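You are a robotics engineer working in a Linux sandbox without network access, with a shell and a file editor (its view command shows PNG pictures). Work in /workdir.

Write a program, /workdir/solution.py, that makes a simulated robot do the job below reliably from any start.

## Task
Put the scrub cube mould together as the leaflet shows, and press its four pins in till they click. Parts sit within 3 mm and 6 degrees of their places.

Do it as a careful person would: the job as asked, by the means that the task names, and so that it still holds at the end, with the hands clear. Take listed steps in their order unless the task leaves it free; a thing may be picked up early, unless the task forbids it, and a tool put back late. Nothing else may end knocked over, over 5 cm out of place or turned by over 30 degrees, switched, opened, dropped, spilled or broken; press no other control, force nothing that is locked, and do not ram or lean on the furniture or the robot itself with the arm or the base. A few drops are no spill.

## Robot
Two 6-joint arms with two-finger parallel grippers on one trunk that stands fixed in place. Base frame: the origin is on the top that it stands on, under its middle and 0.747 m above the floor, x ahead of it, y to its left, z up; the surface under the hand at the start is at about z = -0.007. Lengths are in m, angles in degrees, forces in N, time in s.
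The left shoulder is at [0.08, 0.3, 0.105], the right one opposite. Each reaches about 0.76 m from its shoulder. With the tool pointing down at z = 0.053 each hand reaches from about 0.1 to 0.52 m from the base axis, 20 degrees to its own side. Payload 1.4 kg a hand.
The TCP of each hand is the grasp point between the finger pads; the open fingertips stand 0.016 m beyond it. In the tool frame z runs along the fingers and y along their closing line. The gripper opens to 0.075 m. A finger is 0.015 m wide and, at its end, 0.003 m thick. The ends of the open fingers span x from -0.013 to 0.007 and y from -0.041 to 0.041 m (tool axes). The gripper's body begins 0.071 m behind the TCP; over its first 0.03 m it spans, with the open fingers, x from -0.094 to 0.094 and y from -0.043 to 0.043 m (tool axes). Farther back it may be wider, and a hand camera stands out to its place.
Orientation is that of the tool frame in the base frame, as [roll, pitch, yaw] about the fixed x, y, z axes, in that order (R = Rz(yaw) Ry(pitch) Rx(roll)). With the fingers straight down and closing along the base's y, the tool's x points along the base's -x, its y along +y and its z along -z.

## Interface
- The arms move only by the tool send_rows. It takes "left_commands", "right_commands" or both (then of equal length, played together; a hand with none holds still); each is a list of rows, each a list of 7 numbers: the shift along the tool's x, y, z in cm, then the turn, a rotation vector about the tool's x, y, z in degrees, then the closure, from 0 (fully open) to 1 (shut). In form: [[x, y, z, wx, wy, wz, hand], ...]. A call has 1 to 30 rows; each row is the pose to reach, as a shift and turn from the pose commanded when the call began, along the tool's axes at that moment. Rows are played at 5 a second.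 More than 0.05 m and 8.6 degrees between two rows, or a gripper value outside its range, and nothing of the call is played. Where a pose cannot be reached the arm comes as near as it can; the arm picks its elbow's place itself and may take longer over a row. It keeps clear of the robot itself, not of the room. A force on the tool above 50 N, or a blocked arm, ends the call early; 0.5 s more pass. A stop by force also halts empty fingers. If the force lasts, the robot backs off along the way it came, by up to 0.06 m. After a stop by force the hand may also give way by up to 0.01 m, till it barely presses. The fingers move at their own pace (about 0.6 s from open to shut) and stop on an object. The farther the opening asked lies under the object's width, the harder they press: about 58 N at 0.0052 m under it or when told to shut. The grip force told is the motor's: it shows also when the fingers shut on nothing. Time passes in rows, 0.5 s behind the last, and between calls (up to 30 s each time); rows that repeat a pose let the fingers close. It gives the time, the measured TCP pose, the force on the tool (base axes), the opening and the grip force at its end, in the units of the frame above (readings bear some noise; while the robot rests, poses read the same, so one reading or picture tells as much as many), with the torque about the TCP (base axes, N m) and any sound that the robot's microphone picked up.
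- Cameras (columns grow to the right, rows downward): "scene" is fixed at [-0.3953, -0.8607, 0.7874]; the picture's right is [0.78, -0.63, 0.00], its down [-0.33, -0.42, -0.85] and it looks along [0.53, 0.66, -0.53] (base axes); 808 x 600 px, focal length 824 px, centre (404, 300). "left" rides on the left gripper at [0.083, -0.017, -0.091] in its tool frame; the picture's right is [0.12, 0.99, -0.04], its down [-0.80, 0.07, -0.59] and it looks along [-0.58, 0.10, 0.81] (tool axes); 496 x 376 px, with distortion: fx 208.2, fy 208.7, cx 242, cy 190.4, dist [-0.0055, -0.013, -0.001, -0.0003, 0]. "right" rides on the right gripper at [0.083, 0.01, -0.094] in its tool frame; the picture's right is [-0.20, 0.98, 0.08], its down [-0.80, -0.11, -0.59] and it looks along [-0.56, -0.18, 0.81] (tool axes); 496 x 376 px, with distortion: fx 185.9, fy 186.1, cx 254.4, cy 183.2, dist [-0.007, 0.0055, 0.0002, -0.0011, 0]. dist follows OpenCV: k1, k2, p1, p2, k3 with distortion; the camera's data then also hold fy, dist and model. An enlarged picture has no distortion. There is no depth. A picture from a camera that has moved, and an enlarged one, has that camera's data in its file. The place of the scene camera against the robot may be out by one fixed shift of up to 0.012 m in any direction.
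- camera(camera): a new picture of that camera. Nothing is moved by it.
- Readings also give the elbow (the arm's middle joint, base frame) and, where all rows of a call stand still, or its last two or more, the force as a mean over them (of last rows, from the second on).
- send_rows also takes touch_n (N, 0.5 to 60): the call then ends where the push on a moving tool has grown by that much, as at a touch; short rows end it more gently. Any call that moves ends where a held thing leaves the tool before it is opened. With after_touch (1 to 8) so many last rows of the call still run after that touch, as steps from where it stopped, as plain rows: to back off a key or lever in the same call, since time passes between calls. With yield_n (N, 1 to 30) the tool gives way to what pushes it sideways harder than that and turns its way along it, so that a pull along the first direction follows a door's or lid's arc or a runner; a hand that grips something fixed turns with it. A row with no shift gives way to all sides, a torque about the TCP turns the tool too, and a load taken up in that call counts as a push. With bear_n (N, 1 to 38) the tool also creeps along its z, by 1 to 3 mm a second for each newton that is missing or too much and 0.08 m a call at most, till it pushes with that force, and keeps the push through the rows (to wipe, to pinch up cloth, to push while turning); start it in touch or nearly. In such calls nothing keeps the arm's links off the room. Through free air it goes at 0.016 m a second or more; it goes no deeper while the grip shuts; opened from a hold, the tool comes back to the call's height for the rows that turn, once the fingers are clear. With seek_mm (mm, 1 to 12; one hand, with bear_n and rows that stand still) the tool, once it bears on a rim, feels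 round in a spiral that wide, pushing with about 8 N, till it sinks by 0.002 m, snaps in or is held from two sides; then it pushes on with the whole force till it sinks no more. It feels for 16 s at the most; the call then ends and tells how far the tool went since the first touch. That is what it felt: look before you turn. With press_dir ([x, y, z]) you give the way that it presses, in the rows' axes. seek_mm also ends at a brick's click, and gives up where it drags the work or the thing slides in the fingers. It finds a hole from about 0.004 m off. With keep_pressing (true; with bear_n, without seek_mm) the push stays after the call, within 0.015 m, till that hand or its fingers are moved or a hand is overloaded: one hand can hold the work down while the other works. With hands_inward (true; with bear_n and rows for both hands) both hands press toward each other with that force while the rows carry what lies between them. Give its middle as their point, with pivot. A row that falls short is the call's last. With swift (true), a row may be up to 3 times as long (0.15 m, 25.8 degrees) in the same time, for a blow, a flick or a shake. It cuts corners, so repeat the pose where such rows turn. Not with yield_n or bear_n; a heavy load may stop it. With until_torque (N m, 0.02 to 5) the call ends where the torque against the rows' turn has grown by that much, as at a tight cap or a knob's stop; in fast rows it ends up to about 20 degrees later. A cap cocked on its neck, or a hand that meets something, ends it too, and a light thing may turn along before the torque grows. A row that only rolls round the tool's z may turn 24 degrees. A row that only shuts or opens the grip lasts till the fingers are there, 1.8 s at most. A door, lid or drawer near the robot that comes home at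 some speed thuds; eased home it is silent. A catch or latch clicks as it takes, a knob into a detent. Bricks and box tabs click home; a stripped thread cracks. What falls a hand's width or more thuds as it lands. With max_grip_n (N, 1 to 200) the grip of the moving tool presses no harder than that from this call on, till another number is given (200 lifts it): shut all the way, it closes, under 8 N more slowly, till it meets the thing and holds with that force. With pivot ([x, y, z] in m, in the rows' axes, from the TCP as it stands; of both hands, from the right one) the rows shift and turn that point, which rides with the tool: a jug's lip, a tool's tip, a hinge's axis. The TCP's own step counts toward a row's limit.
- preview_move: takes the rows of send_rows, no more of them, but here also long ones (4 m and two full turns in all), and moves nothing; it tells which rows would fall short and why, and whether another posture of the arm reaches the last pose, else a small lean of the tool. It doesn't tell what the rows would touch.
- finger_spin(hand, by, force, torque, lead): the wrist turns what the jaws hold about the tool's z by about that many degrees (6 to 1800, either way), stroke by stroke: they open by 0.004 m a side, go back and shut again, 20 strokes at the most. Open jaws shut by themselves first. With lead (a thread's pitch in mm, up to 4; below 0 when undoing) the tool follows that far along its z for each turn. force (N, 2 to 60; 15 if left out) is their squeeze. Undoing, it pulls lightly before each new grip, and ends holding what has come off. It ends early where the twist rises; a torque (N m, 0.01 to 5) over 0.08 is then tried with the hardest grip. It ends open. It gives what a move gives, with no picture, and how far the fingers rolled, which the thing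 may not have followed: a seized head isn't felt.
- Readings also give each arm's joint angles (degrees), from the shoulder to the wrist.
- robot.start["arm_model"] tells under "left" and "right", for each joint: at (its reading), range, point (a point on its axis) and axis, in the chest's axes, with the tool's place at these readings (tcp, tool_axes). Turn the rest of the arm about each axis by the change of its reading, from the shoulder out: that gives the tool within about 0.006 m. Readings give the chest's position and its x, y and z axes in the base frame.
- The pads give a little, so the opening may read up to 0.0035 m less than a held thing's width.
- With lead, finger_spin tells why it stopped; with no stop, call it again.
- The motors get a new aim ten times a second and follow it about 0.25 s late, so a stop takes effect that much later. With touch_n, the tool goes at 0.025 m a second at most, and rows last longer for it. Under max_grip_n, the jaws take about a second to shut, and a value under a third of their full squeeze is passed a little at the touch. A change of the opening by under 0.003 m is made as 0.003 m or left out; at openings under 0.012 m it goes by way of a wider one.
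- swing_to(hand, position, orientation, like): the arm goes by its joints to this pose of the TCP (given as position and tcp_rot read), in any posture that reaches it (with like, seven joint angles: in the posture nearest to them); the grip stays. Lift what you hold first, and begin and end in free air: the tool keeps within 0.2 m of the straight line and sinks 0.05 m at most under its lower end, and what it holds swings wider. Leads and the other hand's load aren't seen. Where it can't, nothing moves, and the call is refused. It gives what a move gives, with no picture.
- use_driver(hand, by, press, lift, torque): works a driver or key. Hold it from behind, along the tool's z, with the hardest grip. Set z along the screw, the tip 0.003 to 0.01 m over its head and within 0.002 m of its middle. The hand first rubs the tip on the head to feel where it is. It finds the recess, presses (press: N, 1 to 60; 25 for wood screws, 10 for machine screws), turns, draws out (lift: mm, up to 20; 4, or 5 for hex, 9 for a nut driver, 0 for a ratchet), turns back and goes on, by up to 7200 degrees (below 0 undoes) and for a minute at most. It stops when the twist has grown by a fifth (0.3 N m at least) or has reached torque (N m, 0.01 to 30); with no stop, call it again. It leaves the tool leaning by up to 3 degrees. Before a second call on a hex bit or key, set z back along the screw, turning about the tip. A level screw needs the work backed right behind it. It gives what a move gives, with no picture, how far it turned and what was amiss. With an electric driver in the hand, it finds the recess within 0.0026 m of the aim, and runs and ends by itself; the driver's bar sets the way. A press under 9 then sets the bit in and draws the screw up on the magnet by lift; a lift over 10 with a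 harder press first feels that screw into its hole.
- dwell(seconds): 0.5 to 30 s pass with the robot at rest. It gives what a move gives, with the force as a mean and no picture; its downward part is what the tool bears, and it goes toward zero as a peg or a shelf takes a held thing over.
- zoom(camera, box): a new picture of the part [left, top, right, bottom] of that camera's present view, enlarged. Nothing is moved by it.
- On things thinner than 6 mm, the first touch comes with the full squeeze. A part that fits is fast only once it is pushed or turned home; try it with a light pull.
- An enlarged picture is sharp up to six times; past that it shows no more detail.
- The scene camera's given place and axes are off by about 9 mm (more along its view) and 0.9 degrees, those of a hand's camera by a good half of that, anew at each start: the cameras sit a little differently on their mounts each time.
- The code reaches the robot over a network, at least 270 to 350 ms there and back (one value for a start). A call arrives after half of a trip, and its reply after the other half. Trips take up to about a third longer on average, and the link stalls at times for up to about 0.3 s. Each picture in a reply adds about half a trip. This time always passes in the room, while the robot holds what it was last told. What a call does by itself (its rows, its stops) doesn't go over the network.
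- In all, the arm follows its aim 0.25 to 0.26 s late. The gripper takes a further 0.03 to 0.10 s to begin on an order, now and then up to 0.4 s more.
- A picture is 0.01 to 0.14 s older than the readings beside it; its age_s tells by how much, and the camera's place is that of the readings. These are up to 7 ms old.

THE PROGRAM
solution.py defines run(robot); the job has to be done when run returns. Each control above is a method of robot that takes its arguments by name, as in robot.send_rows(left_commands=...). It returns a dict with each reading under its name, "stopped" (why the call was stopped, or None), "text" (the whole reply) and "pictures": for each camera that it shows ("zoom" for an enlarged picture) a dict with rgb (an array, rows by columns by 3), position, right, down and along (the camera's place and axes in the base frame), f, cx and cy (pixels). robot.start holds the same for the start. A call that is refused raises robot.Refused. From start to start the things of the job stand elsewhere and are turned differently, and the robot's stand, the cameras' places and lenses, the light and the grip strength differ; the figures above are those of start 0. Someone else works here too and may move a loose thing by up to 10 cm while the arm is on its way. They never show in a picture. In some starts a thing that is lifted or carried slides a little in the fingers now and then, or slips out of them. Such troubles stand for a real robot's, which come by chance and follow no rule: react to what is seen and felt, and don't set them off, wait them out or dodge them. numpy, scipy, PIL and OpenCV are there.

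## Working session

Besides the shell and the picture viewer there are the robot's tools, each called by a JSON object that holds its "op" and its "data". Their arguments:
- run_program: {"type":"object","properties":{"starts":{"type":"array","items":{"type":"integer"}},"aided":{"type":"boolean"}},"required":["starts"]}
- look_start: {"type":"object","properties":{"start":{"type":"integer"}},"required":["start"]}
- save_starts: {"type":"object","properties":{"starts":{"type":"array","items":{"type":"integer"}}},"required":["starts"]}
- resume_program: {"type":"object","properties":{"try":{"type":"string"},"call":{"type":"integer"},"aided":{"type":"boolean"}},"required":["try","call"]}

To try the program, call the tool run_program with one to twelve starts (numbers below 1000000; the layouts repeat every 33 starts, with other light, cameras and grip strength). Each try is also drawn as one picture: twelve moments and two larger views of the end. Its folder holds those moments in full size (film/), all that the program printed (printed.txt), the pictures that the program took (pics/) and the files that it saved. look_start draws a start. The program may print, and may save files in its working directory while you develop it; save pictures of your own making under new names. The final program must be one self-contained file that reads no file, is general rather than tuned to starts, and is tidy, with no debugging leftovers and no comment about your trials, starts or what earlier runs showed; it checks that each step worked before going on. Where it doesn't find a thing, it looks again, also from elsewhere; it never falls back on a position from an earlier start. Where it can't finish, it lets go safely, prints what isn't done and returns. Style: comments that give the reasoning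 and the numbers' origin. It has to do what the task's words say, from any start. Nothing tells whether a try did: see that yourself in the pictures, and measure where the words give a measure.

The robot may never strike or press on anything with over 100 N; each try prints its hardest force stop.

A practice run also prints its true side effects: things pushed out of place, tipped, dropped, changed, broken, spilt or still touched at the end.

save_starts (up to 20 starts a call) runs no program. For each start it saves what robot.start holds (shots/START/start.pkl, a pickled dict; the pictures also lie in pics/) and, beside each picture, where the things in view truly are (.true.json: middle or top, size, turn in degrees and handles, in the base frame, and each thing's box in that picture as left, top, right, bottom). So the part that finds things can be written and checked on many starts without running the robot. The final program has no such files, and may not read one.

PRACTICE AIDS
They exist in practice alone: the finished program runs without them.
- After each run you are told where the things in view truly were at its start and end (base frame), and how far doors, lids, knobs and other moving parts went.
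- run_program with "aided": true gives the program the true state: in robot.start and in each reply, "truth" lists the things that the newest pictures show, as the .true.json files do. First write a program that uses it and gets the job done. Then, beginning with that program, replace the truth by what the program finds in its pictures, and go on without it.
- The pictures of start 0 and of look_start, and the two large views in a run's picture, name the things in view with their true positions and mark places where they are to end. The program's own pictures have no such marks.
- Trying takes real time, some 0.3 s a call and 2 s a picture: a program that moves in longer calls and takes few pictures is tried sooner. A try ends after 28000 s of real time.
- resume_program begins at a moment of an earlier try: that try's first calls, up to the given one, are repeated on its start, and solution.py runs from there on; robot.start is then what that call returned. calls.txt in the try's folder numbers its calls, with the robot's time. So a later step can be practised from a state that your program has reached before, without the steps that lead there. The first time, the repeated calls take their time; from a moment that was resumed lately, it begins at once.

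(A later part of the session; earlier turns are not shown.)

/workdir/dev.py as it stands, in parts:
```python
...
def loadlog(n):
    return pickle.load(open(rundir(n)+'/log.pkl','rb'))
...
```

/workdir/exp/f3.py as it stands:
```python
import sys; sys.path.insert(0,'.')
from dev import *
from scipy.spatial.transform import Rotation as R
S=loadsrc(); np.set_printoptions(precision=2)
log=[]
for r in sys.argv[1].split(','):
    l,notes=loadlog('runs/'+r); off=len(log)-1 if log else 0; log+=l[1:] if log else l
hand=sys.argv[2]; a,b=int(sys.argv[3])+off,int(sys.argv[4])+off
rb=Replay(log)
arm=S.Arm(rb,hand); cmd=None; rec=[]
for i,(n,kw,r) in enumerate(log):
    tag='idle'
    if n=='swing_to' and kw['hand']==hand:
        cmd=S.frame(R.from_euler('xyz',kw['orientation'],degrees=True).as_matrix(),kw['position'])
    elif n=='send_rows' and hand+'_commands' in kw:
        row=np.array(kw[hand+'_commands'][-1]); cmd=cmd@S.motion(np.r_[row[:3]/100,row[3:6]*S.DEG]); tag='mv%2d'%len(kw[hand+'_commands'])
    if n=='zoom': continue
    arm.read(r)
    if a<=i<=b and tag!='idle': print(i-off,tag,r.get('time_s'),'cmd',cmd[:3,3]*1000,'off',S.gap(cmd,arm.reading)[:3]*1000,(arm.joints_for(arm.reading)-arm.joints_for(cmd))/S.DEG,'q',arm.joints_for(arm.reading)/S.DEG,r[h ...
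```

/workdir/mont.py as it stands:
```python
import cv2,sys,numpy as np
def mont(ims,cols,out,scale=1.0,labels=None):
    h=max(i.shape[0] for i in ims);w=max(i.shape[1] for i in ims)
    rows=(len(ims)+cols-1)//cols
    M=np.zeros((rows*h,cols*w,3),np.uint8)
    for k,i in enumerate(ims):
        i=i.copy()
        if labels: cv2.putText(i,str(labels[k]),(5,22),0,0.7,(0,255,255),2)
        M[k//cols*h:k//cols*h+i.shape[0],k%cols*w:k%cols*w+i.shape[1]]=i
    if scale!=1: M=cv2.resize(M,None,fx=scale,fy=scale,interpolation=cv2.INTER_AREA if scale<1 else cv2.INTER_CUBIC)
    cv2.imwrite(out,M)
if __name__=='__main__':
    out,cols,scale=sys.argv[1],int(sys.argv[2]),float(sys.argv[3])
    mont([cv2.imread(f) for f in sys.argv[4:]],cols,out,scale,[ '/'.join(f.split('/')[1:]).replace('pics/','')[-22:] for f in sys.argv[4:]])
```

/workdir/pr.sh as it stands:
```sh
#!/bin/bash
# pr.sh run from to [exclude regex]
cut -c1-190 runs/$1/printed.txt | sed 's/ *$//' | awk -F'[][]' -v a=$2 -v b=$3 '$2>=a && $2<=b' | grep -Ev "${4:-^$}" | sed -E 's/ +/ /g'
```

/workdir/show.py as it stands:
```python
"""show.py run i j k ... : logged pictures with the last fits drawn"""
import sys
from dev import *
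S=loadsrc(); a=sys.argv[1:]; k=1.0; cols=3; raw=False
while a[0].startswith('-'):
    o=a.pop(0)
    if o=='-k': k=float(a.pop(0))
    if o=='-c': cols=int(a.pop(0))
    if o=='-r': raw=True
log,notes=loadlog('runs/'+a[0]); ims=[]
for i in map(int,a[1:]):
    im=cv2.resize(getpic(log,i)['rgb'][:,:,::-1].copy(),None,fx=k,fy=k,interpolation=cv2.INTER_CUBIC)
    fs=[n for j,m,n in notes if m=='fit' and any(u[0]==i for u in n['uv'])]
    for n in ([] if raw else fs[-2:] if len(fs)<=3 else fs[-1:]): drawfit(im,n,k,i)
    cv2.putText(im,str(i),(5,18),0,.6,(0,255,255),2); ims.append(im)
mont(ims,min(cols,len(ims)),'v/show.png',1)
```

```bash
cd /workdir && ./pr.sh 015_start9 180 305 "mould \[|held" | grep -v "steer .* .* .* .* .* .* " | head -90; python3 show.py -k 1 -c 3 015_start9 188 190 262 264 285 300
```

```text
[180] plate end wall [ 373.09 -157.73 -0.39] 90.7 score 0.96 share 0.84
[180] plate end wall [ 422.37 -157.5 1.93] 90.6 score 0.61 share 0.65
[180] plate cross divider [ 327.07 -158.66 1.71] 90.5 score 0.96 share 0.63
[180] plate cross divider [ 281.08 -158.85 1.22] 108.9 score 0.91 share 0.71
[180] plate cross divider [ 220.17 -159.9 2.68] 94.1 score 0.56 share 0.75
[180] MOVE end wall left -3.4 [ 373.09 -157.73 -0.39] lean 30 [-87.71 0. -0. ]
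[185] refit [ 3.62 -1.84 -0.73 -0.06 -0.06 -0.54] 0.64
[187] refit [ 0.46 2.06 2.49 0.02 -0.03 0.18] 0.68
[187] steer [-1.19 -0.55 -1.08]
[188] steer [-0.52 -1.04 -0.54]
[189] steer [ 1.51 -2.19 2.54]
[190] steer [-0.37 0.34 -4.05]
[192] gripped 19.4 [-0.02 0.64 -4.12 0.57 0.31 0.08]
[193] SETBACK the fingers haven't closed on the end wall as they should
[198] plate long divider [335.98 122.33 5.06] 88.1 score 1.00 share 0.95
[198] plate long divider [293.34 123.79 5.07] 88.1 score 0.75 share 0.76
[202] plate end wall [ 422.36 -156.76 -1.17] 90.8 score 0.99 share 0.70
[202] plate end wall [ 371.36 -158.29 1.87] 90.8 score 0.85 share 0.61
[202] plate cross divider [ 326.06 -158.81 2.33] 90.7 score 0.95 share 0.97
[202] plate cross divider [ 281.07 -157.99 1.42] 108.9 score 0.95 share 0.60
[202] plate cross divider [ 216.21 -158.09 1.23] 93.7 score 0.78 share 0.73
[204] plate end wall [ 371.1 -157.25 2.71] 90.5 score 0.85 share 0.59
[204] plate end wall [ 421.75 -157.44 1.26] 90.7 score 0.62 share 0.68
[204] plate cross divider [ 218.69 -161.05 2.3 ] 93.9 score 0.99 share 0.55
[204] plate cross divider [ 281.62 -158.38 2.23] 108.7 score 0.98 share 0.90
[204] plate cross divider [ 326.37 -159.63 0.91] 90.2 score 0.95 share 0.73
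[206] plate end wall [ 372.81 -157.81 0.21] 90.7 score 0.97 share 0.81
[206] plate end wall [ 421.87 -157.43 1.97] 90.4 score 0.60 share 0.63
[206] plate cross divider [ 326.98 -158.42 1.84] 90.6 score 0.95 share 0.66
[206] plate cross divider [ 283.33 -159.97 1.91] 109.1 score 0.89 share 0.61
[206] plate cross divider [ 219.86 -159.63 2.51] 94.0 score 0.50 share 0.76
[206] MOVE end wall left -3.4 [ 372.81 -157.81 0.21] lean 30 [-87.71 0. 0. ]
[211] refit [ 3.53 -1.05 -1.09 -0.05 -0.03 -0.44] 0.61
[213] refit [ 1.2 1.36 2.13 0.02 -0.03 0.24] 0.66
[213] steer [-1.91 -0.79 -5.45]
[214] steer [-0.58 -0.54 -1.1 ]
[215] steer [0.19 0.02 4.35]
[216] steer [-0.32 0.62 0.33]
[217] gripped 9.7 [-0.78 0.66 0.71 -0.29 0.13 -0.24]
[222] steer [-2.84 -0.44 2.89 -2.83 -0.23 3.31]
[224] steer [-1.76 -1.07 0.1 -1.75 -0.86 0.59]
[228] at [-0.11 1.21 4.18 -0.13 -0.61 2.19] [-5.5 0.2 14.3]
[232] MOVE end wall right -0.7 [ 422.36 -156.76 -1.17] lean 10 [87.71 0. -0. ]
[236] refit [-0.03 -1.63 -1.28 -0.02 -0.02 0.1 ] 0.76
[238] refit [-0.48 0.7 -0.33 0. -0. 0.1 ] 0.79
[238] steer [ 1.53 -2.98 2.23]
[239] steer [ 0.75 -0.34 0.78]
[240] steer [-0.56 0.05 1.62]
[241] gripped 9.9 [-0.68 0.07 1.32 -0.16 -0.24 0.05]
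[246] steer [-2.63 -2.33 -0.14 -2.64 -1.87 -1.37]
[248] steer [-1.62 0.92 -1. -1.62 0.81 -0.78]
[250] steer [-0.82 0.95 -0.16 -0.81 0.74 0.76]
[254] at [ 0.41 -0.06 3.68 0.4 -0.32 5.46] [1.5 3.5 7.7]
[258] MOVE cross divider left -1.0 [ 218.69 -161.05 2.3 ] lean 20 [-42.28 0. 0. ]
[264] refit [ 4.82 -8.81 0.07 0.02 0.03 -0.03] 0.66
[266] refit [ 0.37 11.04 0.85 0.01 0.09 0.08] 0.91
[266] steer [-2.11 -9.58 3.08]
[267] steer [-2.2 1.89 -3.68]
[268] steer [-1.45 0.29 -1.23]
[269] SETBACK the fingers have met something beside the cross divider
[274] plate end wall [317.46 212.3 15.8 ] 178.1 score 1.00 share 0.70
[274] plate end wall [313.62 35.61 16.02] -1.3 score 0.70 share 0.66
[278] plate cross divider [ 216.16 -158.14 0.83] 94.0 score 0.91 share 0.73
[278] plate cross divider [ 288.84 -180.05 2.29] 109.1 score 0.86 share 0.59
[278] plate cross divider [ 325.68 -158.43 2.37] 90.7 score 0.82 share 1.00
[280] plate cross divider [ 218.51 -158.46 2.13] 93.9 score 0.99 share 0.59
[280] plate cross divider [ 281.82 -158.72 1.91] 108.9 score 0.99 share 0.92
[280] plate cross divider [ 326.19 -160.15 1.25] 90.4 score 0.97 share 0.71
[280] MOVE cross divider left -1.0 [ 216.16 -158.14 0.83] lean 20 [-42.28 0. 0. ]
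[285] refit [ 0.96 -8.28 -0.01 -0. -0. -0.14] 0.27
[285] SETBACK the cross divider isn't where it was
[289] plate end wall [317.3 212.13 16.64] 178.1 score 0.98 share 0.70
[289] plate end wall [312.96 36.45 16.48] -1.4 score 0.57 share 0.67
[293] plate cross divider [ 216.04 -158.36 0.45] 94.0 score 0.92 share 0.74
[293] plate cross divider [ 288.37 -179.07 2.27] 109.0 score 0.86 share 0.61
[293] plate cross divider [ 325.72 -159.15 2.52] 90.7 score 0.82 share 1.00
[295] plate cross divider [ 218.22 -156.6 1.83] 93.9 score 0.99 share 0.59
[295] plate cross divider [ 281.56 -158.37 2.02] 108.8 score 0.98 share 0.92
[295] plate cross divider [ 326.03 -159.8 1.28] 90.4 score 0.98 share 0.69
[295] MOVE cross divider left -1.0 [ 216.04 -158.36 0.45] lean 20 [-42.28 0. 0. ]
[300] refit [-2.1 36.19 -0.32 -0. -0.02 -0.1 ] 0.25
[300] SETBACK the cross divider isn't where it wasTraceback (most recent call last):
  File "/workdir/show.py", line 12, in <module>
    im=cv2.resize(getpic(log,i)['rgb'][:,:,::-1].copy(),None,fx=k,fy=k,interpolation=cv2.INTER_CUBIC)
                  ~~~~~~^^^^^^^
  File "/workdir/dev.py", line 15, in getpic
    return dec(list(log[i][2]['pictures'].values())[0])
               ~~~~~~~~~~~~~~~~~~~~~~~~~~~~~~~~~~~~^^^
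IndexError: list index out of range
```

```bash
cd /workdir && python3 show.py -r -k 1 -c 3 015_start9 180 187 264 266 285 300; python3 exp/f3.py 015_start9 left 183 193;python3 exp/f3.py 015_start9 left 262 270
```

```text
183 mv20 384.5 cmd [ 370.13 -106.67   84.79] off [-0.53  1.97  2.71] [-0.14 -0.36 -0.01  0.48 -0.11  0.12] q [ 49.35  44.11  53.    61.37  71.54 -35.01] [1.9, -1.4, 1.7]
184 mv 2 385.9 cmd [ 370.13 -106.67   84.79] off [-0.33  2.17  2.51] [-0.16 -0.26 -0.17  0.63 -0.06  0.09] q [ 49.34  44.22  52.84  61.51  71.59 -35.04] [-1.9, 2.0, -1.2]
186 mv 3 388.2 cmd [ 374.09 -108.55   58.15] off [-1.19  1.25  1.15] [ 0.08 -0.45  0.5  -0.03  0.32  0.41] q [ 49.33  44.86  58.09  55.59  71.65 -35.49] [-5.9, 5.9, -1.8]
188 mv 1 390.1 cmd [ 375.07 -108.07   58.99] off [-1.17  0.47  1.11] [ 0.16 -0.47  0.55 -0.21  0.34  0.26] q [ 49.27  44.99  57.71  55.78  71.59 -35.87] [-3.0, 3.1, -1.0]
189 mv 8 392.7 cmd [ 375.07 -108.07   35.47] off [ 0.83 -0.73  3.73] [ 0.09  0.09 -1.02  0.79  0.36  0.12] q [ 49.21  45.73  61.17  51.57  71.61 -36.02] [0.4, -0.8, 0.6]
190 mv 1 393.8 cmd [ 373.92 -106.29   33.42] off [ 0.18 -0.01 -0.72] [ 0.08  0.54 -0.9   0.78  0.3   0.03] q [ 49.17  45.6   62.77  50.64  71.58 -36.03] [1.4, -2.6, 0.1]
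191 mv 1 394.9 cmd [ 374.18 -106.47   36.61] off [-0.48  0.47 -4.01] [ 0.09  0.58 -0.25  0.27  0.25 -0.1 ] q [ 49.18  45.62  62.71  50.81  71.56 -36.07] [-0.8, 0.7, -1.4]
192 mv 3 396.8 cmd [ 374.18 -106.47   36.61] off [ 0.22  0.57 -4.01] [ 0.01  0.69 -0.45  0.35  0.25  0.1 ] q [ 49.1   45.74  62.51  50.89  71.56 -35.87] [0.1, -0.7, 0.4]
193 mv 3 399.0 cmd [ 374.18 -106.47   36.61] off [-0.28  0.17 -3.91] [ 0.06  0.61 -0.31  0.22  0.17  0.07] q [ 49.14  45.66  62.65  50.76  71.48 -35.9 ] [0.7, -0.3, 0.4]
262 mv20 549.4 cmd [ 267.14 -115.98  101.61] off [-0.14  0.88  0.59] [ 0.1  -0.46  0.64 -0.37  0.43  0.24] q [ 63.21  37.46  59.52  65.22  85.68 -13.49] [-2.9, 6.8, -3.2]
263 mv 4 551.1 cmd [ 218.79 -146.16   89.19] off [-1.79 -0.64  1.91] [ 0.32 -0.15 -0.16  0.13  0.37  0.51] q [ 70.29  40.69  56.61  65.39  85.33 -14.03] [-0.9, 0.1, -0.8]
265 mv 3 553.2 cmd [ 223.48 -155.13   63.53] off [-2.98  0.83  3.77] [ 0.36 -0.56  0.1   0.4   0.26  0.27] q [ 70.16  42.87  58.32  61.66  85.13 -14.45] [-4.1, 12.1, -2.1]
267 mv 2 555.2 cmd [ 223.91 -144.01   64.1 ] off [-2.11  1.71 -3.5 ] [0.28 0.19 0.39 0.12 0.38 0.21] q [ 69.52  40.67  63.47  59.57  85.01 -14.94] [1.8, -3.6, 0.5]
268 mv 1 556.2 cmd [ 225.65 -145.38   66.99] off [-3.15  1.58 -4.09] [ 0.43  0.11  0.66 -0.09  0.53  0.45] q [ 69.45  40.44  63.41  59.28  84.87 -14.87] [-1.3, 1.4, -2.0]
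269 mv 8 558.7 cmd [ 225.65 -145.38   44.2 ] off [ 0.45 -0.72  3.4 ] [ 0.18 -0.03 -0.71  0.56  0.63  0.28] q [ 69.19  40.51  66.87  54.89  84.97 -15.04] [-0.4, 0.9, 0.5]
270 mv 3 560.2 cmd [ 225.65 -145.38   44.2 ] off [ 0.35 -0.72  3.5 ] [ 0.19 -0.04 -0.72  0.58  0.63  0.29] q [ 69.2   40.5   66.87  54.91  84.97 -15.03] [0.1, -0.5, 1.1]
```

View /workdir/v/show.png

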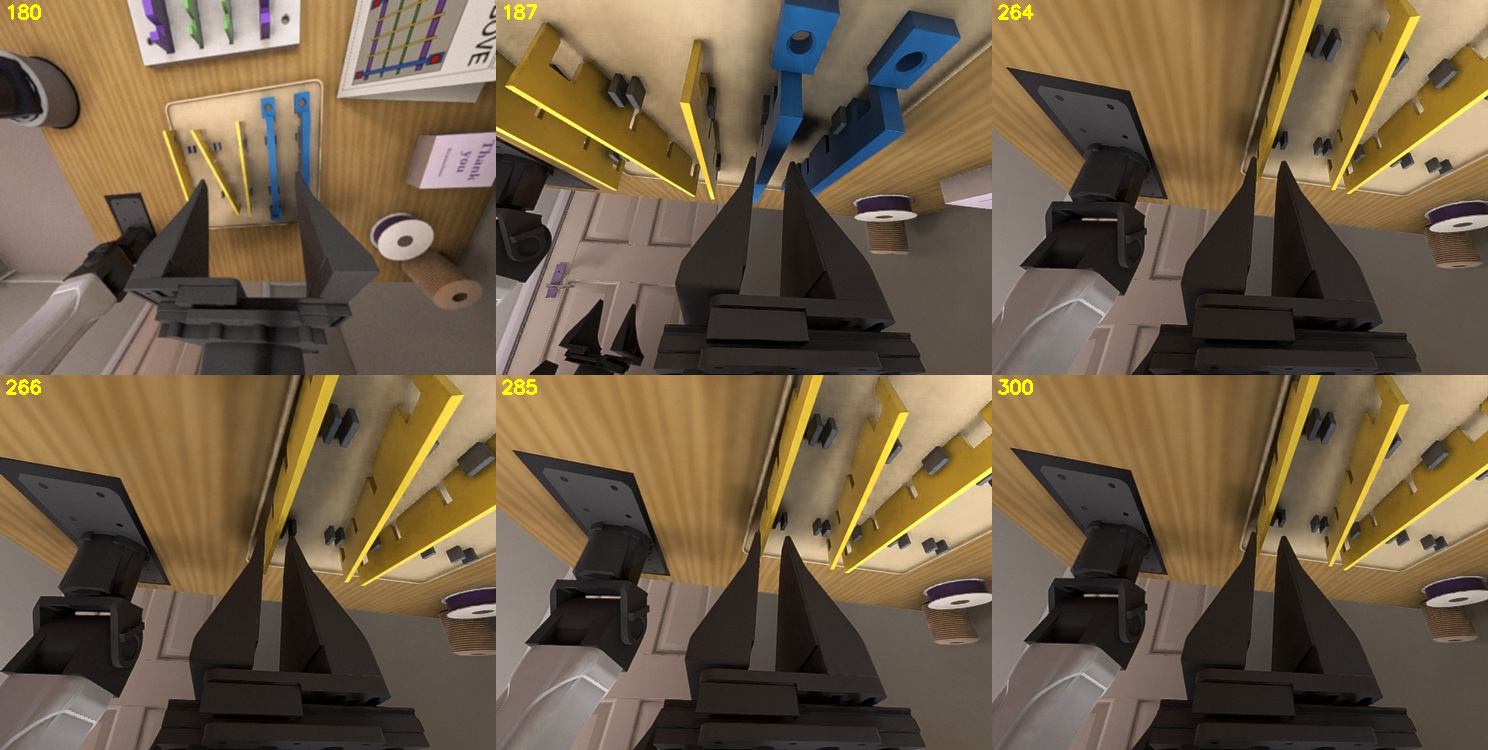

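```bash
cd /workdir && ./pr.sh 015_start3 255 313 "mould \[|held|steer"; python3 - <<'E'
from dev import *
log,notes=loadlog('runs/015_start3')
print([(i,l[1]['box'][2]-l[1]['box'][0]) for i,l in enumerate(log) if l[0]=='zoom' and 255<i<313])
E
```

```text
[255] at [0.22 0.21 5.14 0.17 0.21 1.23] [3.3 2.1 7.8]
[269] pin [201.73 414.56 -13.63] [ 0.31 0.49 -0.82] share 0.28 [-0.03 0.03] [2.77 2.77]
[273] pin [126.99 228.05 10.96] [-0.97 -0.06 -0.24] share 0.72 [0. 0.36] [1.36 1.36]
[278] pin [181.36 183.64 39.63] [ 0. -0. 1.] share 0.79 [ 0.02 -0.02] [2.25 2.25]
[286] pin [204.97 407.12 -8.71] [ 0.41 0.09 -0.91] share 0.28 [-0.03 0.03] [1.22 1.22]
[292] pin [206.98 412.22 -1.53] [-0.09 -0.09 -0.99] share 0.17 [-0.02 0.02] [0.69 0.69]
[302] pin [199.55 405.02 -10.79] [ 0.07 -0.04 -1. ] share 0.31 [-0.03 0.03] [1.9 1.9]
[312] MOVE pin left -1.0 [181.36 183.64 39.63] lean 20 [88.45 93.75 33.51]
[(259, 496), (264, 496), (266, 123), (269, 182), (271, 152), (273, 125), (275, 172), (278, 178), (281, 496), (283, 170), (286, 177), (288, 496), (290, 124), (292, 155), (295, 496), (297, 496), (299, 140), (302, 153), (305, 496), (309, 496), (312, 496)]
```

```bash
cd /workdir && python3 show.py -k 1 -c 3 015_start3 266 269 271 273 283 286
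```

```text
(no output)
```

View /workdir/v/show.png

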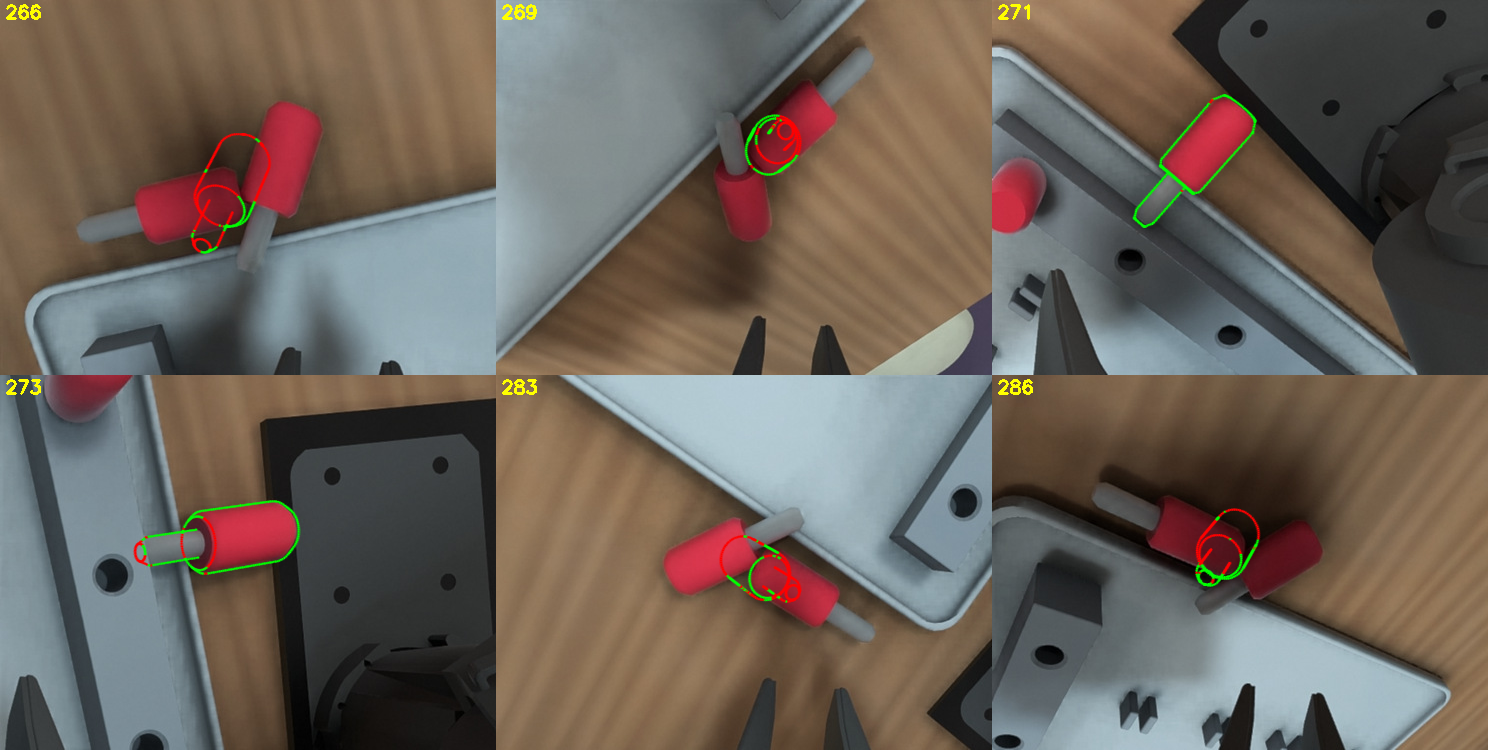

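```bash
cd /workdir && python3 exp/f3.py 015_start8 left 30 34 2>&1 | head; python3 - <<'E'
from dev import *
log,notes=loadlog('runs/015_start8')
print(np.array(log[-1][1]['left_commands'])[:3])
log,notes=loadlog('runs/015_start10')
print(log[352][2]['text'][:200], '...', log[352][2].keys()); print(log[344][2]['text'][:300], log[344][2].keys())
import collections
for d in sorted(glob.glob('runs/01[145]_*')):
    log,notes=loadlog(d)
    print(d,[(i,x) for i,l in enumerate(log) for x in l[2].get('text','').split('\n') if x.startswith('heard')])
E
```

```text
30 mv13 85.4 cmd [285.19 131.26 152.78] off [ 0.71 -0.16  0.62] [-0.25 -0.42  0.37 -0.52 -0.38  0.04] q [23.77  5.44 94.15 81.87 82.09 68.87] [-2.6, 1.3, -0.4]
32 mv20 91.3 cmd [214.36 193.8  162.84] off [ 0.54  1.1  -0.34] [-0.44  0.19 -0.08  0.14 -0.11 -0.02] q [ 58.54 -27.14 120.01  71.42 110.17 -28.89] [-0.5, -4.7, 4.1]
33 mv19 96.0 cmd [207.87 159.89 195.6 ] off [-0.67  2.51 -0.3 ] [ 0.71  0.32 -0.36  1.01  0.29  3.45] q [  89.6   -54.93  141.7    63.38  134.44 -108.47] [-2.0, -0.3, 1.8]
Traceback (most recent call last):
  File "/workdir/exp/f3.py", line 18, in <module>
    arm.read(r)
    ~~~~~~~~^^^
  File "src/d_arm.py", line 100, in read
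    axes = Rotation.from_euler("xyz", reply[self.hand + "_tcp_rot"], degrees=True).as_matrix()
                                      ~~~~~^^^^^^^^^^^^^^^^^^^^^^^^
[[  0.5634  -0.2119  -0.3311  -0.4829  -0.325   -8.6388   0.    ]
 [  1.13    -0.2255  -0.5593  -1.175   -0.5895 -14.9031   0.    ]
 [  1.6825  -0.2287  -0.7915  -1.9076  -0.8415 -21.1308   0.    ]]
time_s: 652.0
left_position: [0.3753, 0.0322, 0.0662]
left_tcp_rot: [178.3, 0.0, 28.4]
left_force: [-1.6, 2.7, 15.2]
left_wrist_torque: [0.02, -0.02, 0.1]
left_gripper_width: 0.0
left_grip_force: 42.2 ... dict_keys(['stopped', 'text', 'time_s', 'left_position', 'left_tcp_rot', 'left_force', 'left_wrist_torque', 'left_gripper_width', 'left_grip_force', 'left_joint angles', 'left_elbow', 'right_position', 'right_tcp_rot', 'right_force', 'right_wrist_torque', 'right_gripper_width', 'right_grip_force', 'right_joint angles', 'right_elbow', "left joints allow a turn about the tool's z of", 'chest position', 'chest axes', 'heard', 'truth', 'pictures'])
4.35 times; it has an f, cx and cy of its own dict_keys(['stopped', 'text', '4.35 times; it has an f, cx and cy of its own', 'truth', 'pictures'])
runs/011_start12 []
runs/011_start5 []
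runs/014_start0 []
runs/014_start1 []
runs/014_start2 []
runs/014_start3 []
runs/014_start4 []
runs/014_start5 []
runs/014_start6 []
runs/014_start7 []
runs/015_start0 []
runs/015_start10 [(352, 'heard: snap')]
runs/015_start11 [(413, 'heard: snap')]
runs/015_start3 []
runs/015_start8 []
runs/015_start9 []
```

```bash
cd /workdir && ls && wc -l src/*.py && cat build.sh && cat src/a_kin.py src/b_shapes.py
```

```text
__pycache__
build.sh
dev.py
exp
mkresume.py
mont.py
pics
pr.sh
runs
shots
show.py
solution.py
src
start0
sub.py
sumr.sh
tab.py
tr.py
v
   84 src/a_kin.py
  171 src/b_shapes.py
  203 src/c_vision.py
  210 src/d_arm.py
  104 src/e_room.py
  160 src/f_find.py
  205 src/g_bench.py
   71 src/h_plan.py
  184 src/i_hands.py
  143 src/j_job.py
   46 src/z_log.py
 1581 total
#!/bin/bash
# usage: build.sh file1 file2 ... -> dev solution.py with logger
cat "$@" src/z_log.py > solution.py && python3 -m py_compile solution.py
"""Put the scrub cube mould together and press its four pins home.

The fits are closer than the arms' readings are true, so the hand cameras do the measuring. Edge models of the
parts are fitted to the pictures: first the base's, from several sides, which tells how each arm errs; then each
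part's before it is gripped; then the held part's and the mould's in one picture, to steer the one into the other.
Lengths are in m and angles in radians unless MM or DEG stands beside them. Poses are 4 x 4 matrices.
"""
import copy
import itertools
import math
from typing import NamedTuple

import cv2
import numpy as np
from numpy.linalg import inv
from scipy.optimize import least_squares
from scipy.spatial.transform import Rotation

MM, DEG = 0.001, math.pi / 180
X, Y, Z = 0, 1, 2


class Setback(Exception):
    """A step has not worked; it may on another attempt."""


# ---------------------------------------------------------------- poses

def norm(v):
    return np.linalg.norm(v, axis=-1)


def unit(v):
    return np.asarray(v, float) / np.expand_dims(norm(v) + 1e-12, -1)


def frame(axes=np.eye(3), origin=(0, 0, 0)):
    pose = np.zeros(np.broadcast_shapes(np.shape(axes)[:-2], np.shape(origin)[:-1]) + (4, 4))
    pose[..., :3, :3], pose[..., :3, 3], pose[..., 3, 3] = axes, origin, 1
    return pose


def shift(x=0.0, y=0.0, z=0.0):
    return frame(origin=np.stack(np.broadcast_arrays(x, y, z), -1))


def turn(axis, angle):
    pose = frame(origin=np.zeros(np.shape(angle) + (3,)))
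    i, j = (axis + 1) % 3, (axis + 2) % 3
    pose[..., i, i] = pose[..., j, j] = np.cos(angle)
    pose[..., j, i], pose[..., i, j] = np.sin(angle), -np.sin(angle)
    return pose


def motion(x):
    """The pose given by a shift and a rotation vector; twist is the reverse."""
    return frame(cv2.Rodrigues(np.array(x[3:6], float))[0], x[:3])


def twist(pose):
    return np.concatenate([pose[..., :3, 3], Rotation.from_matrix(pose[..., :3, :3]).as_rotvec()], -1)


def nudged(pose, x):
    """The pose shifted along the room's axes and turned about them, round its own origin; gap is the reverse."""
    return frame(motion(x)[:3, :3] @ pose[:3, :3], pose[:3, 3] + x[:3])


def gap(pose, goal):
    return twist(frame(goal[:3, :3] @ pose[:3, :3].T, goal[:3, 3] - pose[:3, 3]))


def apply(pose, points):
    moved = np.asarray(points, float) @ np.swapaxes(pose[..., :3, :3], -1, -2)
    return moved + (pose[:3, 3] if pose.ndim == 2 else pose[..., None, :3, 3])


def grid(*values):
    """Every combination of the values, one array for each argument."""
    return np.array(list(itertools.product(*values)), float).T


def yaw_of(pose):
    return math.atan2(pose[Y, X], pose[X, X])


# ---------------------------------------------------------------- the kit

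# Sizes in mm of a kit of scale 1, measured on enlarged pictures; a kit's own scale is found at run time.
# Base: origin in the middle of its top, x along the grooves. Plate: origin in the middle of its foot, x along it.
BASE_HALF = (108.4, 105.4)
BASE_HEIGHT = 18.0
GROOVE_DEPTH = 10.0
CHAMFER = 1.1
GROOVES = [(-63.3, 10.7), (-20.1, 4.7), (20.1, 4.7), (63.3, 10.7)]  # middle, width
GROOVE_HALF_LENGTH = 99.0
HOLE = (83.4, 88.4)
HOLE_RADIUS = 4.4
NOTCH_DEPTH = 18.3
LEAD_IN = (1.6, 4.0)
UP_NOTCHES = [(-83.4, 11.4), (-40.2, 5.4), (0.0, 5.4), (40.2, 5.4), (83.4, 11.4)]
DOWN_NOTCHES = [(-63.3, 11.2), (-20.1, 5.2), (20.1, 5.2), (63.3, 11.2)]
EAR = (101.4, 10.0, 10.0)  # outer end, half width, height
# Pin: origin in the middle of its head, z toward the head's top. Profiles are given as (radius, z).
HEAD_RADIUS, HEAD_HALF, SHAFT_RADIUS, PIN_TIP = 9.03, 15.6, 4.0, -35.6
PIN_HEAD = [(7.7, -HEAD_HALF), (HEAD_RADIUS, -13.8), (HEAD_RADIUS, 12.4), (7.1, HEAD_HALF)]
PIN_SHAFT = [(2.5, PIN_TIP), (SHAFT_RADIUS, -32.6), (SHAFT_RADIUS, -HEAD_HALF)]
PIN_PROUD = 6.0  # how far above its place a pin rests before it is pressed
TRAY = (115.5, 118.0, 5.0, 8.0)  # half length, half width, heights of the floor and the rim
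TRAY_SLOTS = (-40.0, 3.0, 46.0, 89.0)
RACK = (-88.0, 90.0, 11.0, 29.0)  # middle, half length, half width, top
RACK_HOLES = (-75.0, -25.0, 25.0, 75.0)
# In the leaflet's order: colour, half length, thickness, height, whether the notches open upward, whether it has ears.
PLATES = {"side wall": ("purple", 98.4, 10.0, 46.2, True, False), "long divider": ("green", 98.4, 4.0, 46.2, True, False),
          "end wall": ("blue", 75.3, 10.0, 36.2, False, True), "cross divider": ("yellow", 75.3, 4.0, 36.2, False, False)}


class Shape:
    """Points along a part's edges, each with the two faces that meet there; boxes that fill it; hulls that hold it."""

    def __init__(self, name, colour, scale):
        self.name, self.colour, self.unit = name, colour, scale * MM
        self.rows, self.boxes, self.hulls = [], [], []

    def edge(self, a, b, n1, n2, convex=True, spacing=2.5):
        a, b, n1, n2 = (np.array(v, float) for v in (a, b, n1, n2))
        n1, n2, along = unit(n1), unit(n2), unit(b - a)
        sign = -1.0 if convex else 1.0
        into1, into2 = sign * unit(n2 - n1 * (n1 @ n2)), sign * unit(n1 - n2 * (n1 @ n2))
        count = max(1, round(norm(b - a) / spacing))
        for k in range(count):
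            self.rows.append([(a + (b - a) * (k + 0.5) / count) * self.unit, along, n1, n2, into1, into2])

    def prism(self, outline, half):
        """A plate with this anticlockwise x-z outline, from y = -half to half."""
        outline = np.array(outline, float)
        steps = np.roll(outline, -1, 0) - outline
        normals = [(dz, 0, -dx) for dx, dz in steps]
        for i, (x, z) in enumerate(outline):
            x2, z2 = outline[i] + steps[i]
            for side in (-1, 1):
                self.edge((x, side * half, z), (x2, side * half, z2), normals[i], (0, side, 0))
            convex = steps[i - 1][0] * steps[i][1] > steps[i - 1][1] * steps[i][0]
            self.edge((x, 0.7 - half, z), (x, half - 0.7, z), normals[i - 1], normals[i], convex, 1.0)

    def mouth(self, corners, top, spacing=2.5):
        """A chamfered opening in a top face; corners run anticlockwise round its bore."""
        for a, b in zip(corners, np.roll(corners, -1, 0)):
            inward = unit([a[1] - b[1], b[0] - a[0], 0])
            slope = inward + (0, 0, 1)
            self.edge((*a, top - CHAMFER), (*b, top - CHAMFER), slope, inward, True, spacing)
            self.edge((*a, top) - CHAMFER * inward, (*b, top) - CHAMFER * inward, (0, 0, 1), slope, True, spacing)

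    def hole(self, x, y, top):
        turn = np.linspace(0, 2 * np.pi, 20, endpoint=False)
        self.mouth(np.c_[x + HOLE_RADIUS * np.cos(turn), y + HOLE_RADIUS * np.sin(turn)], top)

    def finish(self):
        self.points, self.along, self.n1, self.n2, self.into1, self.into2 = np.reshape(self.rows, (-1, 6, 3)).swapaxes(0, 1)
        self.boxes, self.hulls = (np.reshape(boxes, (-1, 2, 3)) * self.unit for boxes in (self.boxes, self.hulls))
        return self


def base_shape(scale):
    shape = Shape("base", "white", scale)
    a, b = BASE_HALF
    for side in (-1, 1):
        shape.edge((-a, side * b, 0), (a, side * b, 0), (0, 0, 1), (0, side, 0))
        shape.edge((side * a, -b, 0), (side * a, b, 0), (0, 0, 1), (side, 0, 0))
        for other in (-1, 1):
            shape.hole(side * HOLE[0], other * HOLE[1], 0)
    for y, width in GROOVES:
        shape.mouth(np.array([(-1, -1), (1, -1), (1, 1), (-1, 1)]) * (GROOVE_HALF_LENGTH, width / 2) + (0, y), 0, 3.5)
    shape.boxes.append([(-a, -b, -BASE_HEIGHT), (a, b, -CHAMFER)])
    shape.hulls.append([(-a, -b, -BASE_HEIGHT), (a, b, 0)])
    return shape.finish()


def plate_shape(name, scale):
    colour, half_length, thickness, height, notches_up, ears = PLATES[name]
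    shape = Shape(name, colour, scale)
    half = thickness / 2
    outline, left = [(-half_length, 0)], -half_length
    boxes = [(-half_length, half_length, NOTCH_DEPTH, height)]
    for x, width in UP_NOTCHES if notches_up else DOWN_NOTCHES:
        a, b = x - width / 2, x + width / 2
        outline += [(a - LEAD_IN[0], 0), (a, LEAD_IN[1]), (a, NOTCH_DEPTH), (b, NOTCH_DEPTH), (b, LEAD_IN[1]), (b + LEAD_IN[0], 0)]
        boxes += [(left, a, LEAD_IN[1], NOTCH_DEPTH + 1), (left + LEAD_IN[0], a - LEAD_IN[0], 0, NOTCH_DEPTH)]
        left = b
    boxes += [(left, half_length, LEAD_IN[1], NOTCH_DEPTH + 1), (left + LEAD_IN[0], half_length, 0, NOTCH_DEPTH)]
    outline += [(half_length, 0), (half_length, height), (-half_length, height)]
    if notches_up:
        outline = [(x, height - z) for x, z in outline[::-1]]
        boxes = [(a, b, height - top, height - foot) for a, b, foot, top in boxes]
    shape.prism(outline, half)
    shape.boxes = [[(a, -half, foot), (b, half, top)] for a, b, foot, top in boxes]
    shape.hulls.append([(-half_length, -half, 0), (half_length, half, height)])
    if ears:
        for a, b in ((-EAR[0], -half_length), (half_length, EAR[0])):
            shape.prism([(a, 0), (b, 0), (b, EAR[2]), (a, EAR[2])], EAR[1])
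            shape.hole(math.copysign(HOLE[1], a), 0, EAR[2])
            shape.boxes.append([(a, -EAR[1], 0), (b, EAR[1], EAR[2] - CHAMFER)])
            shape.hulls.append([(a, -EAR[1], 0), (b, EAR[1], EAR[2])])
    shape.half_length, shape.thickness, shape.height = np.array([half_length, thickness, height]) * shape.unit
    return shape.finish()


def pin_shape(scale):
    shape = Shape("pin", "red", scale)
    for profile in (PIN_HEAD, PIN_SHAFT):
        rim = [(r, 0, z) for r, z in profile]
        normals = [(0, 0, -1), *[(dz, 0, -dr) for dr, dz in np.diff(profile, axis=0)], (0, 0, 1)]
        for angle in np.arange(0, 360, 10) * DEG:
            here, following = (apply(turn(Z, angle + step * DEG), rim) for step in (0, 10))
            before, after = (apply(turn(Z, angle + step * DEG), normals) for step in (-5, 5))
            for i in range(len(rim) - (profile is PIN_SHAFT)):
                shape.edge(here[i], following[i], after[i], after[i + 1], spacing=0.7)
            for i in range(1, len(rim)):
                shape.edge(here[i - 1], here[i], before[i], after[i], spacing=0.7)
    shape.boxes += [[(-x, -y, -14), (x, y, 12.4)] for x, y in ((6.2, 6.2), (8, 3.5), (3.5, 8))]
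    shape.hulls += [[(-r, -r, foot), (r, r, HEAD_HALF)] for r, foot in ((8.5, -HEAD_HALF), (SHAFT_RADIUS, PIN_TIP))]
    shape.thickness = 2 * HEAD_RADIUS * shape.unit
    return shape.finish()


def tray_shape(scale):
    """The tray of the long plates, with its rim, their holders and the pins' rack; x runs along the plates."""
    shape = Shape("tray", None, scale)
    a, b, floor, rim = TRAY
    shape.hulls = [[(-a, -b, 0), (a, b, floor)], [(-RACK[1], RACK[0] - RACK[2], 0), (RACK[1], RACK[0] + RACK[2], RACK[3])],
                   [(-a, -b, 0), (a, 4 - b, rim)], [(-a, b - 4, 0), (a, b, rim)],
                   [(-a, -b, 0), (4 - a, b, rim)], [(a - 4, -b, 0), (a, b, rim)]]
    shape.hulls += [[(x - 7, y - 8, 0), (x + 7, y + 8, 18)] for x in (-42, 42) for y in TRAY_SLOTS]
    return shape.finish()


def fingertips_shape(width):
    """The ends of the two fingers as their own camera sees them, in the tool's frame."""
    shape = Shape("fingertips", "black", 1.0)
    for side in (-1, 1):
        y = side * width / 2 / MM
        shape.edge((7, y + side * 3.2, 14.5), (7, y + side * 6.8, -6), (1, 0, 0), (0, side, 0.15), spacing=1.5)
        shape.edge((7, y + side, 16), (7, y + side * 2, 16), (1, 0, 0), (0, 0, 1), spacing=0.2)
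        shape.edge((5, y, 15.5), (-3, y, 15.5), (0, -side, 0), (0, 0, 1), spacing=1.0)
        shape.edge((-6.3, y, 13), (-21.7, y, -6), (0, -side, 0), (-1, 0, 1), spacing=1.7)
    return shape.finish()


class Part(NamedTuple):
    shape: Shape
    pose: np.ndarray


def hulls_of(parts):
    return [(part.pose, low, high) for part in parts for low, high in part.shape.hulls]
```

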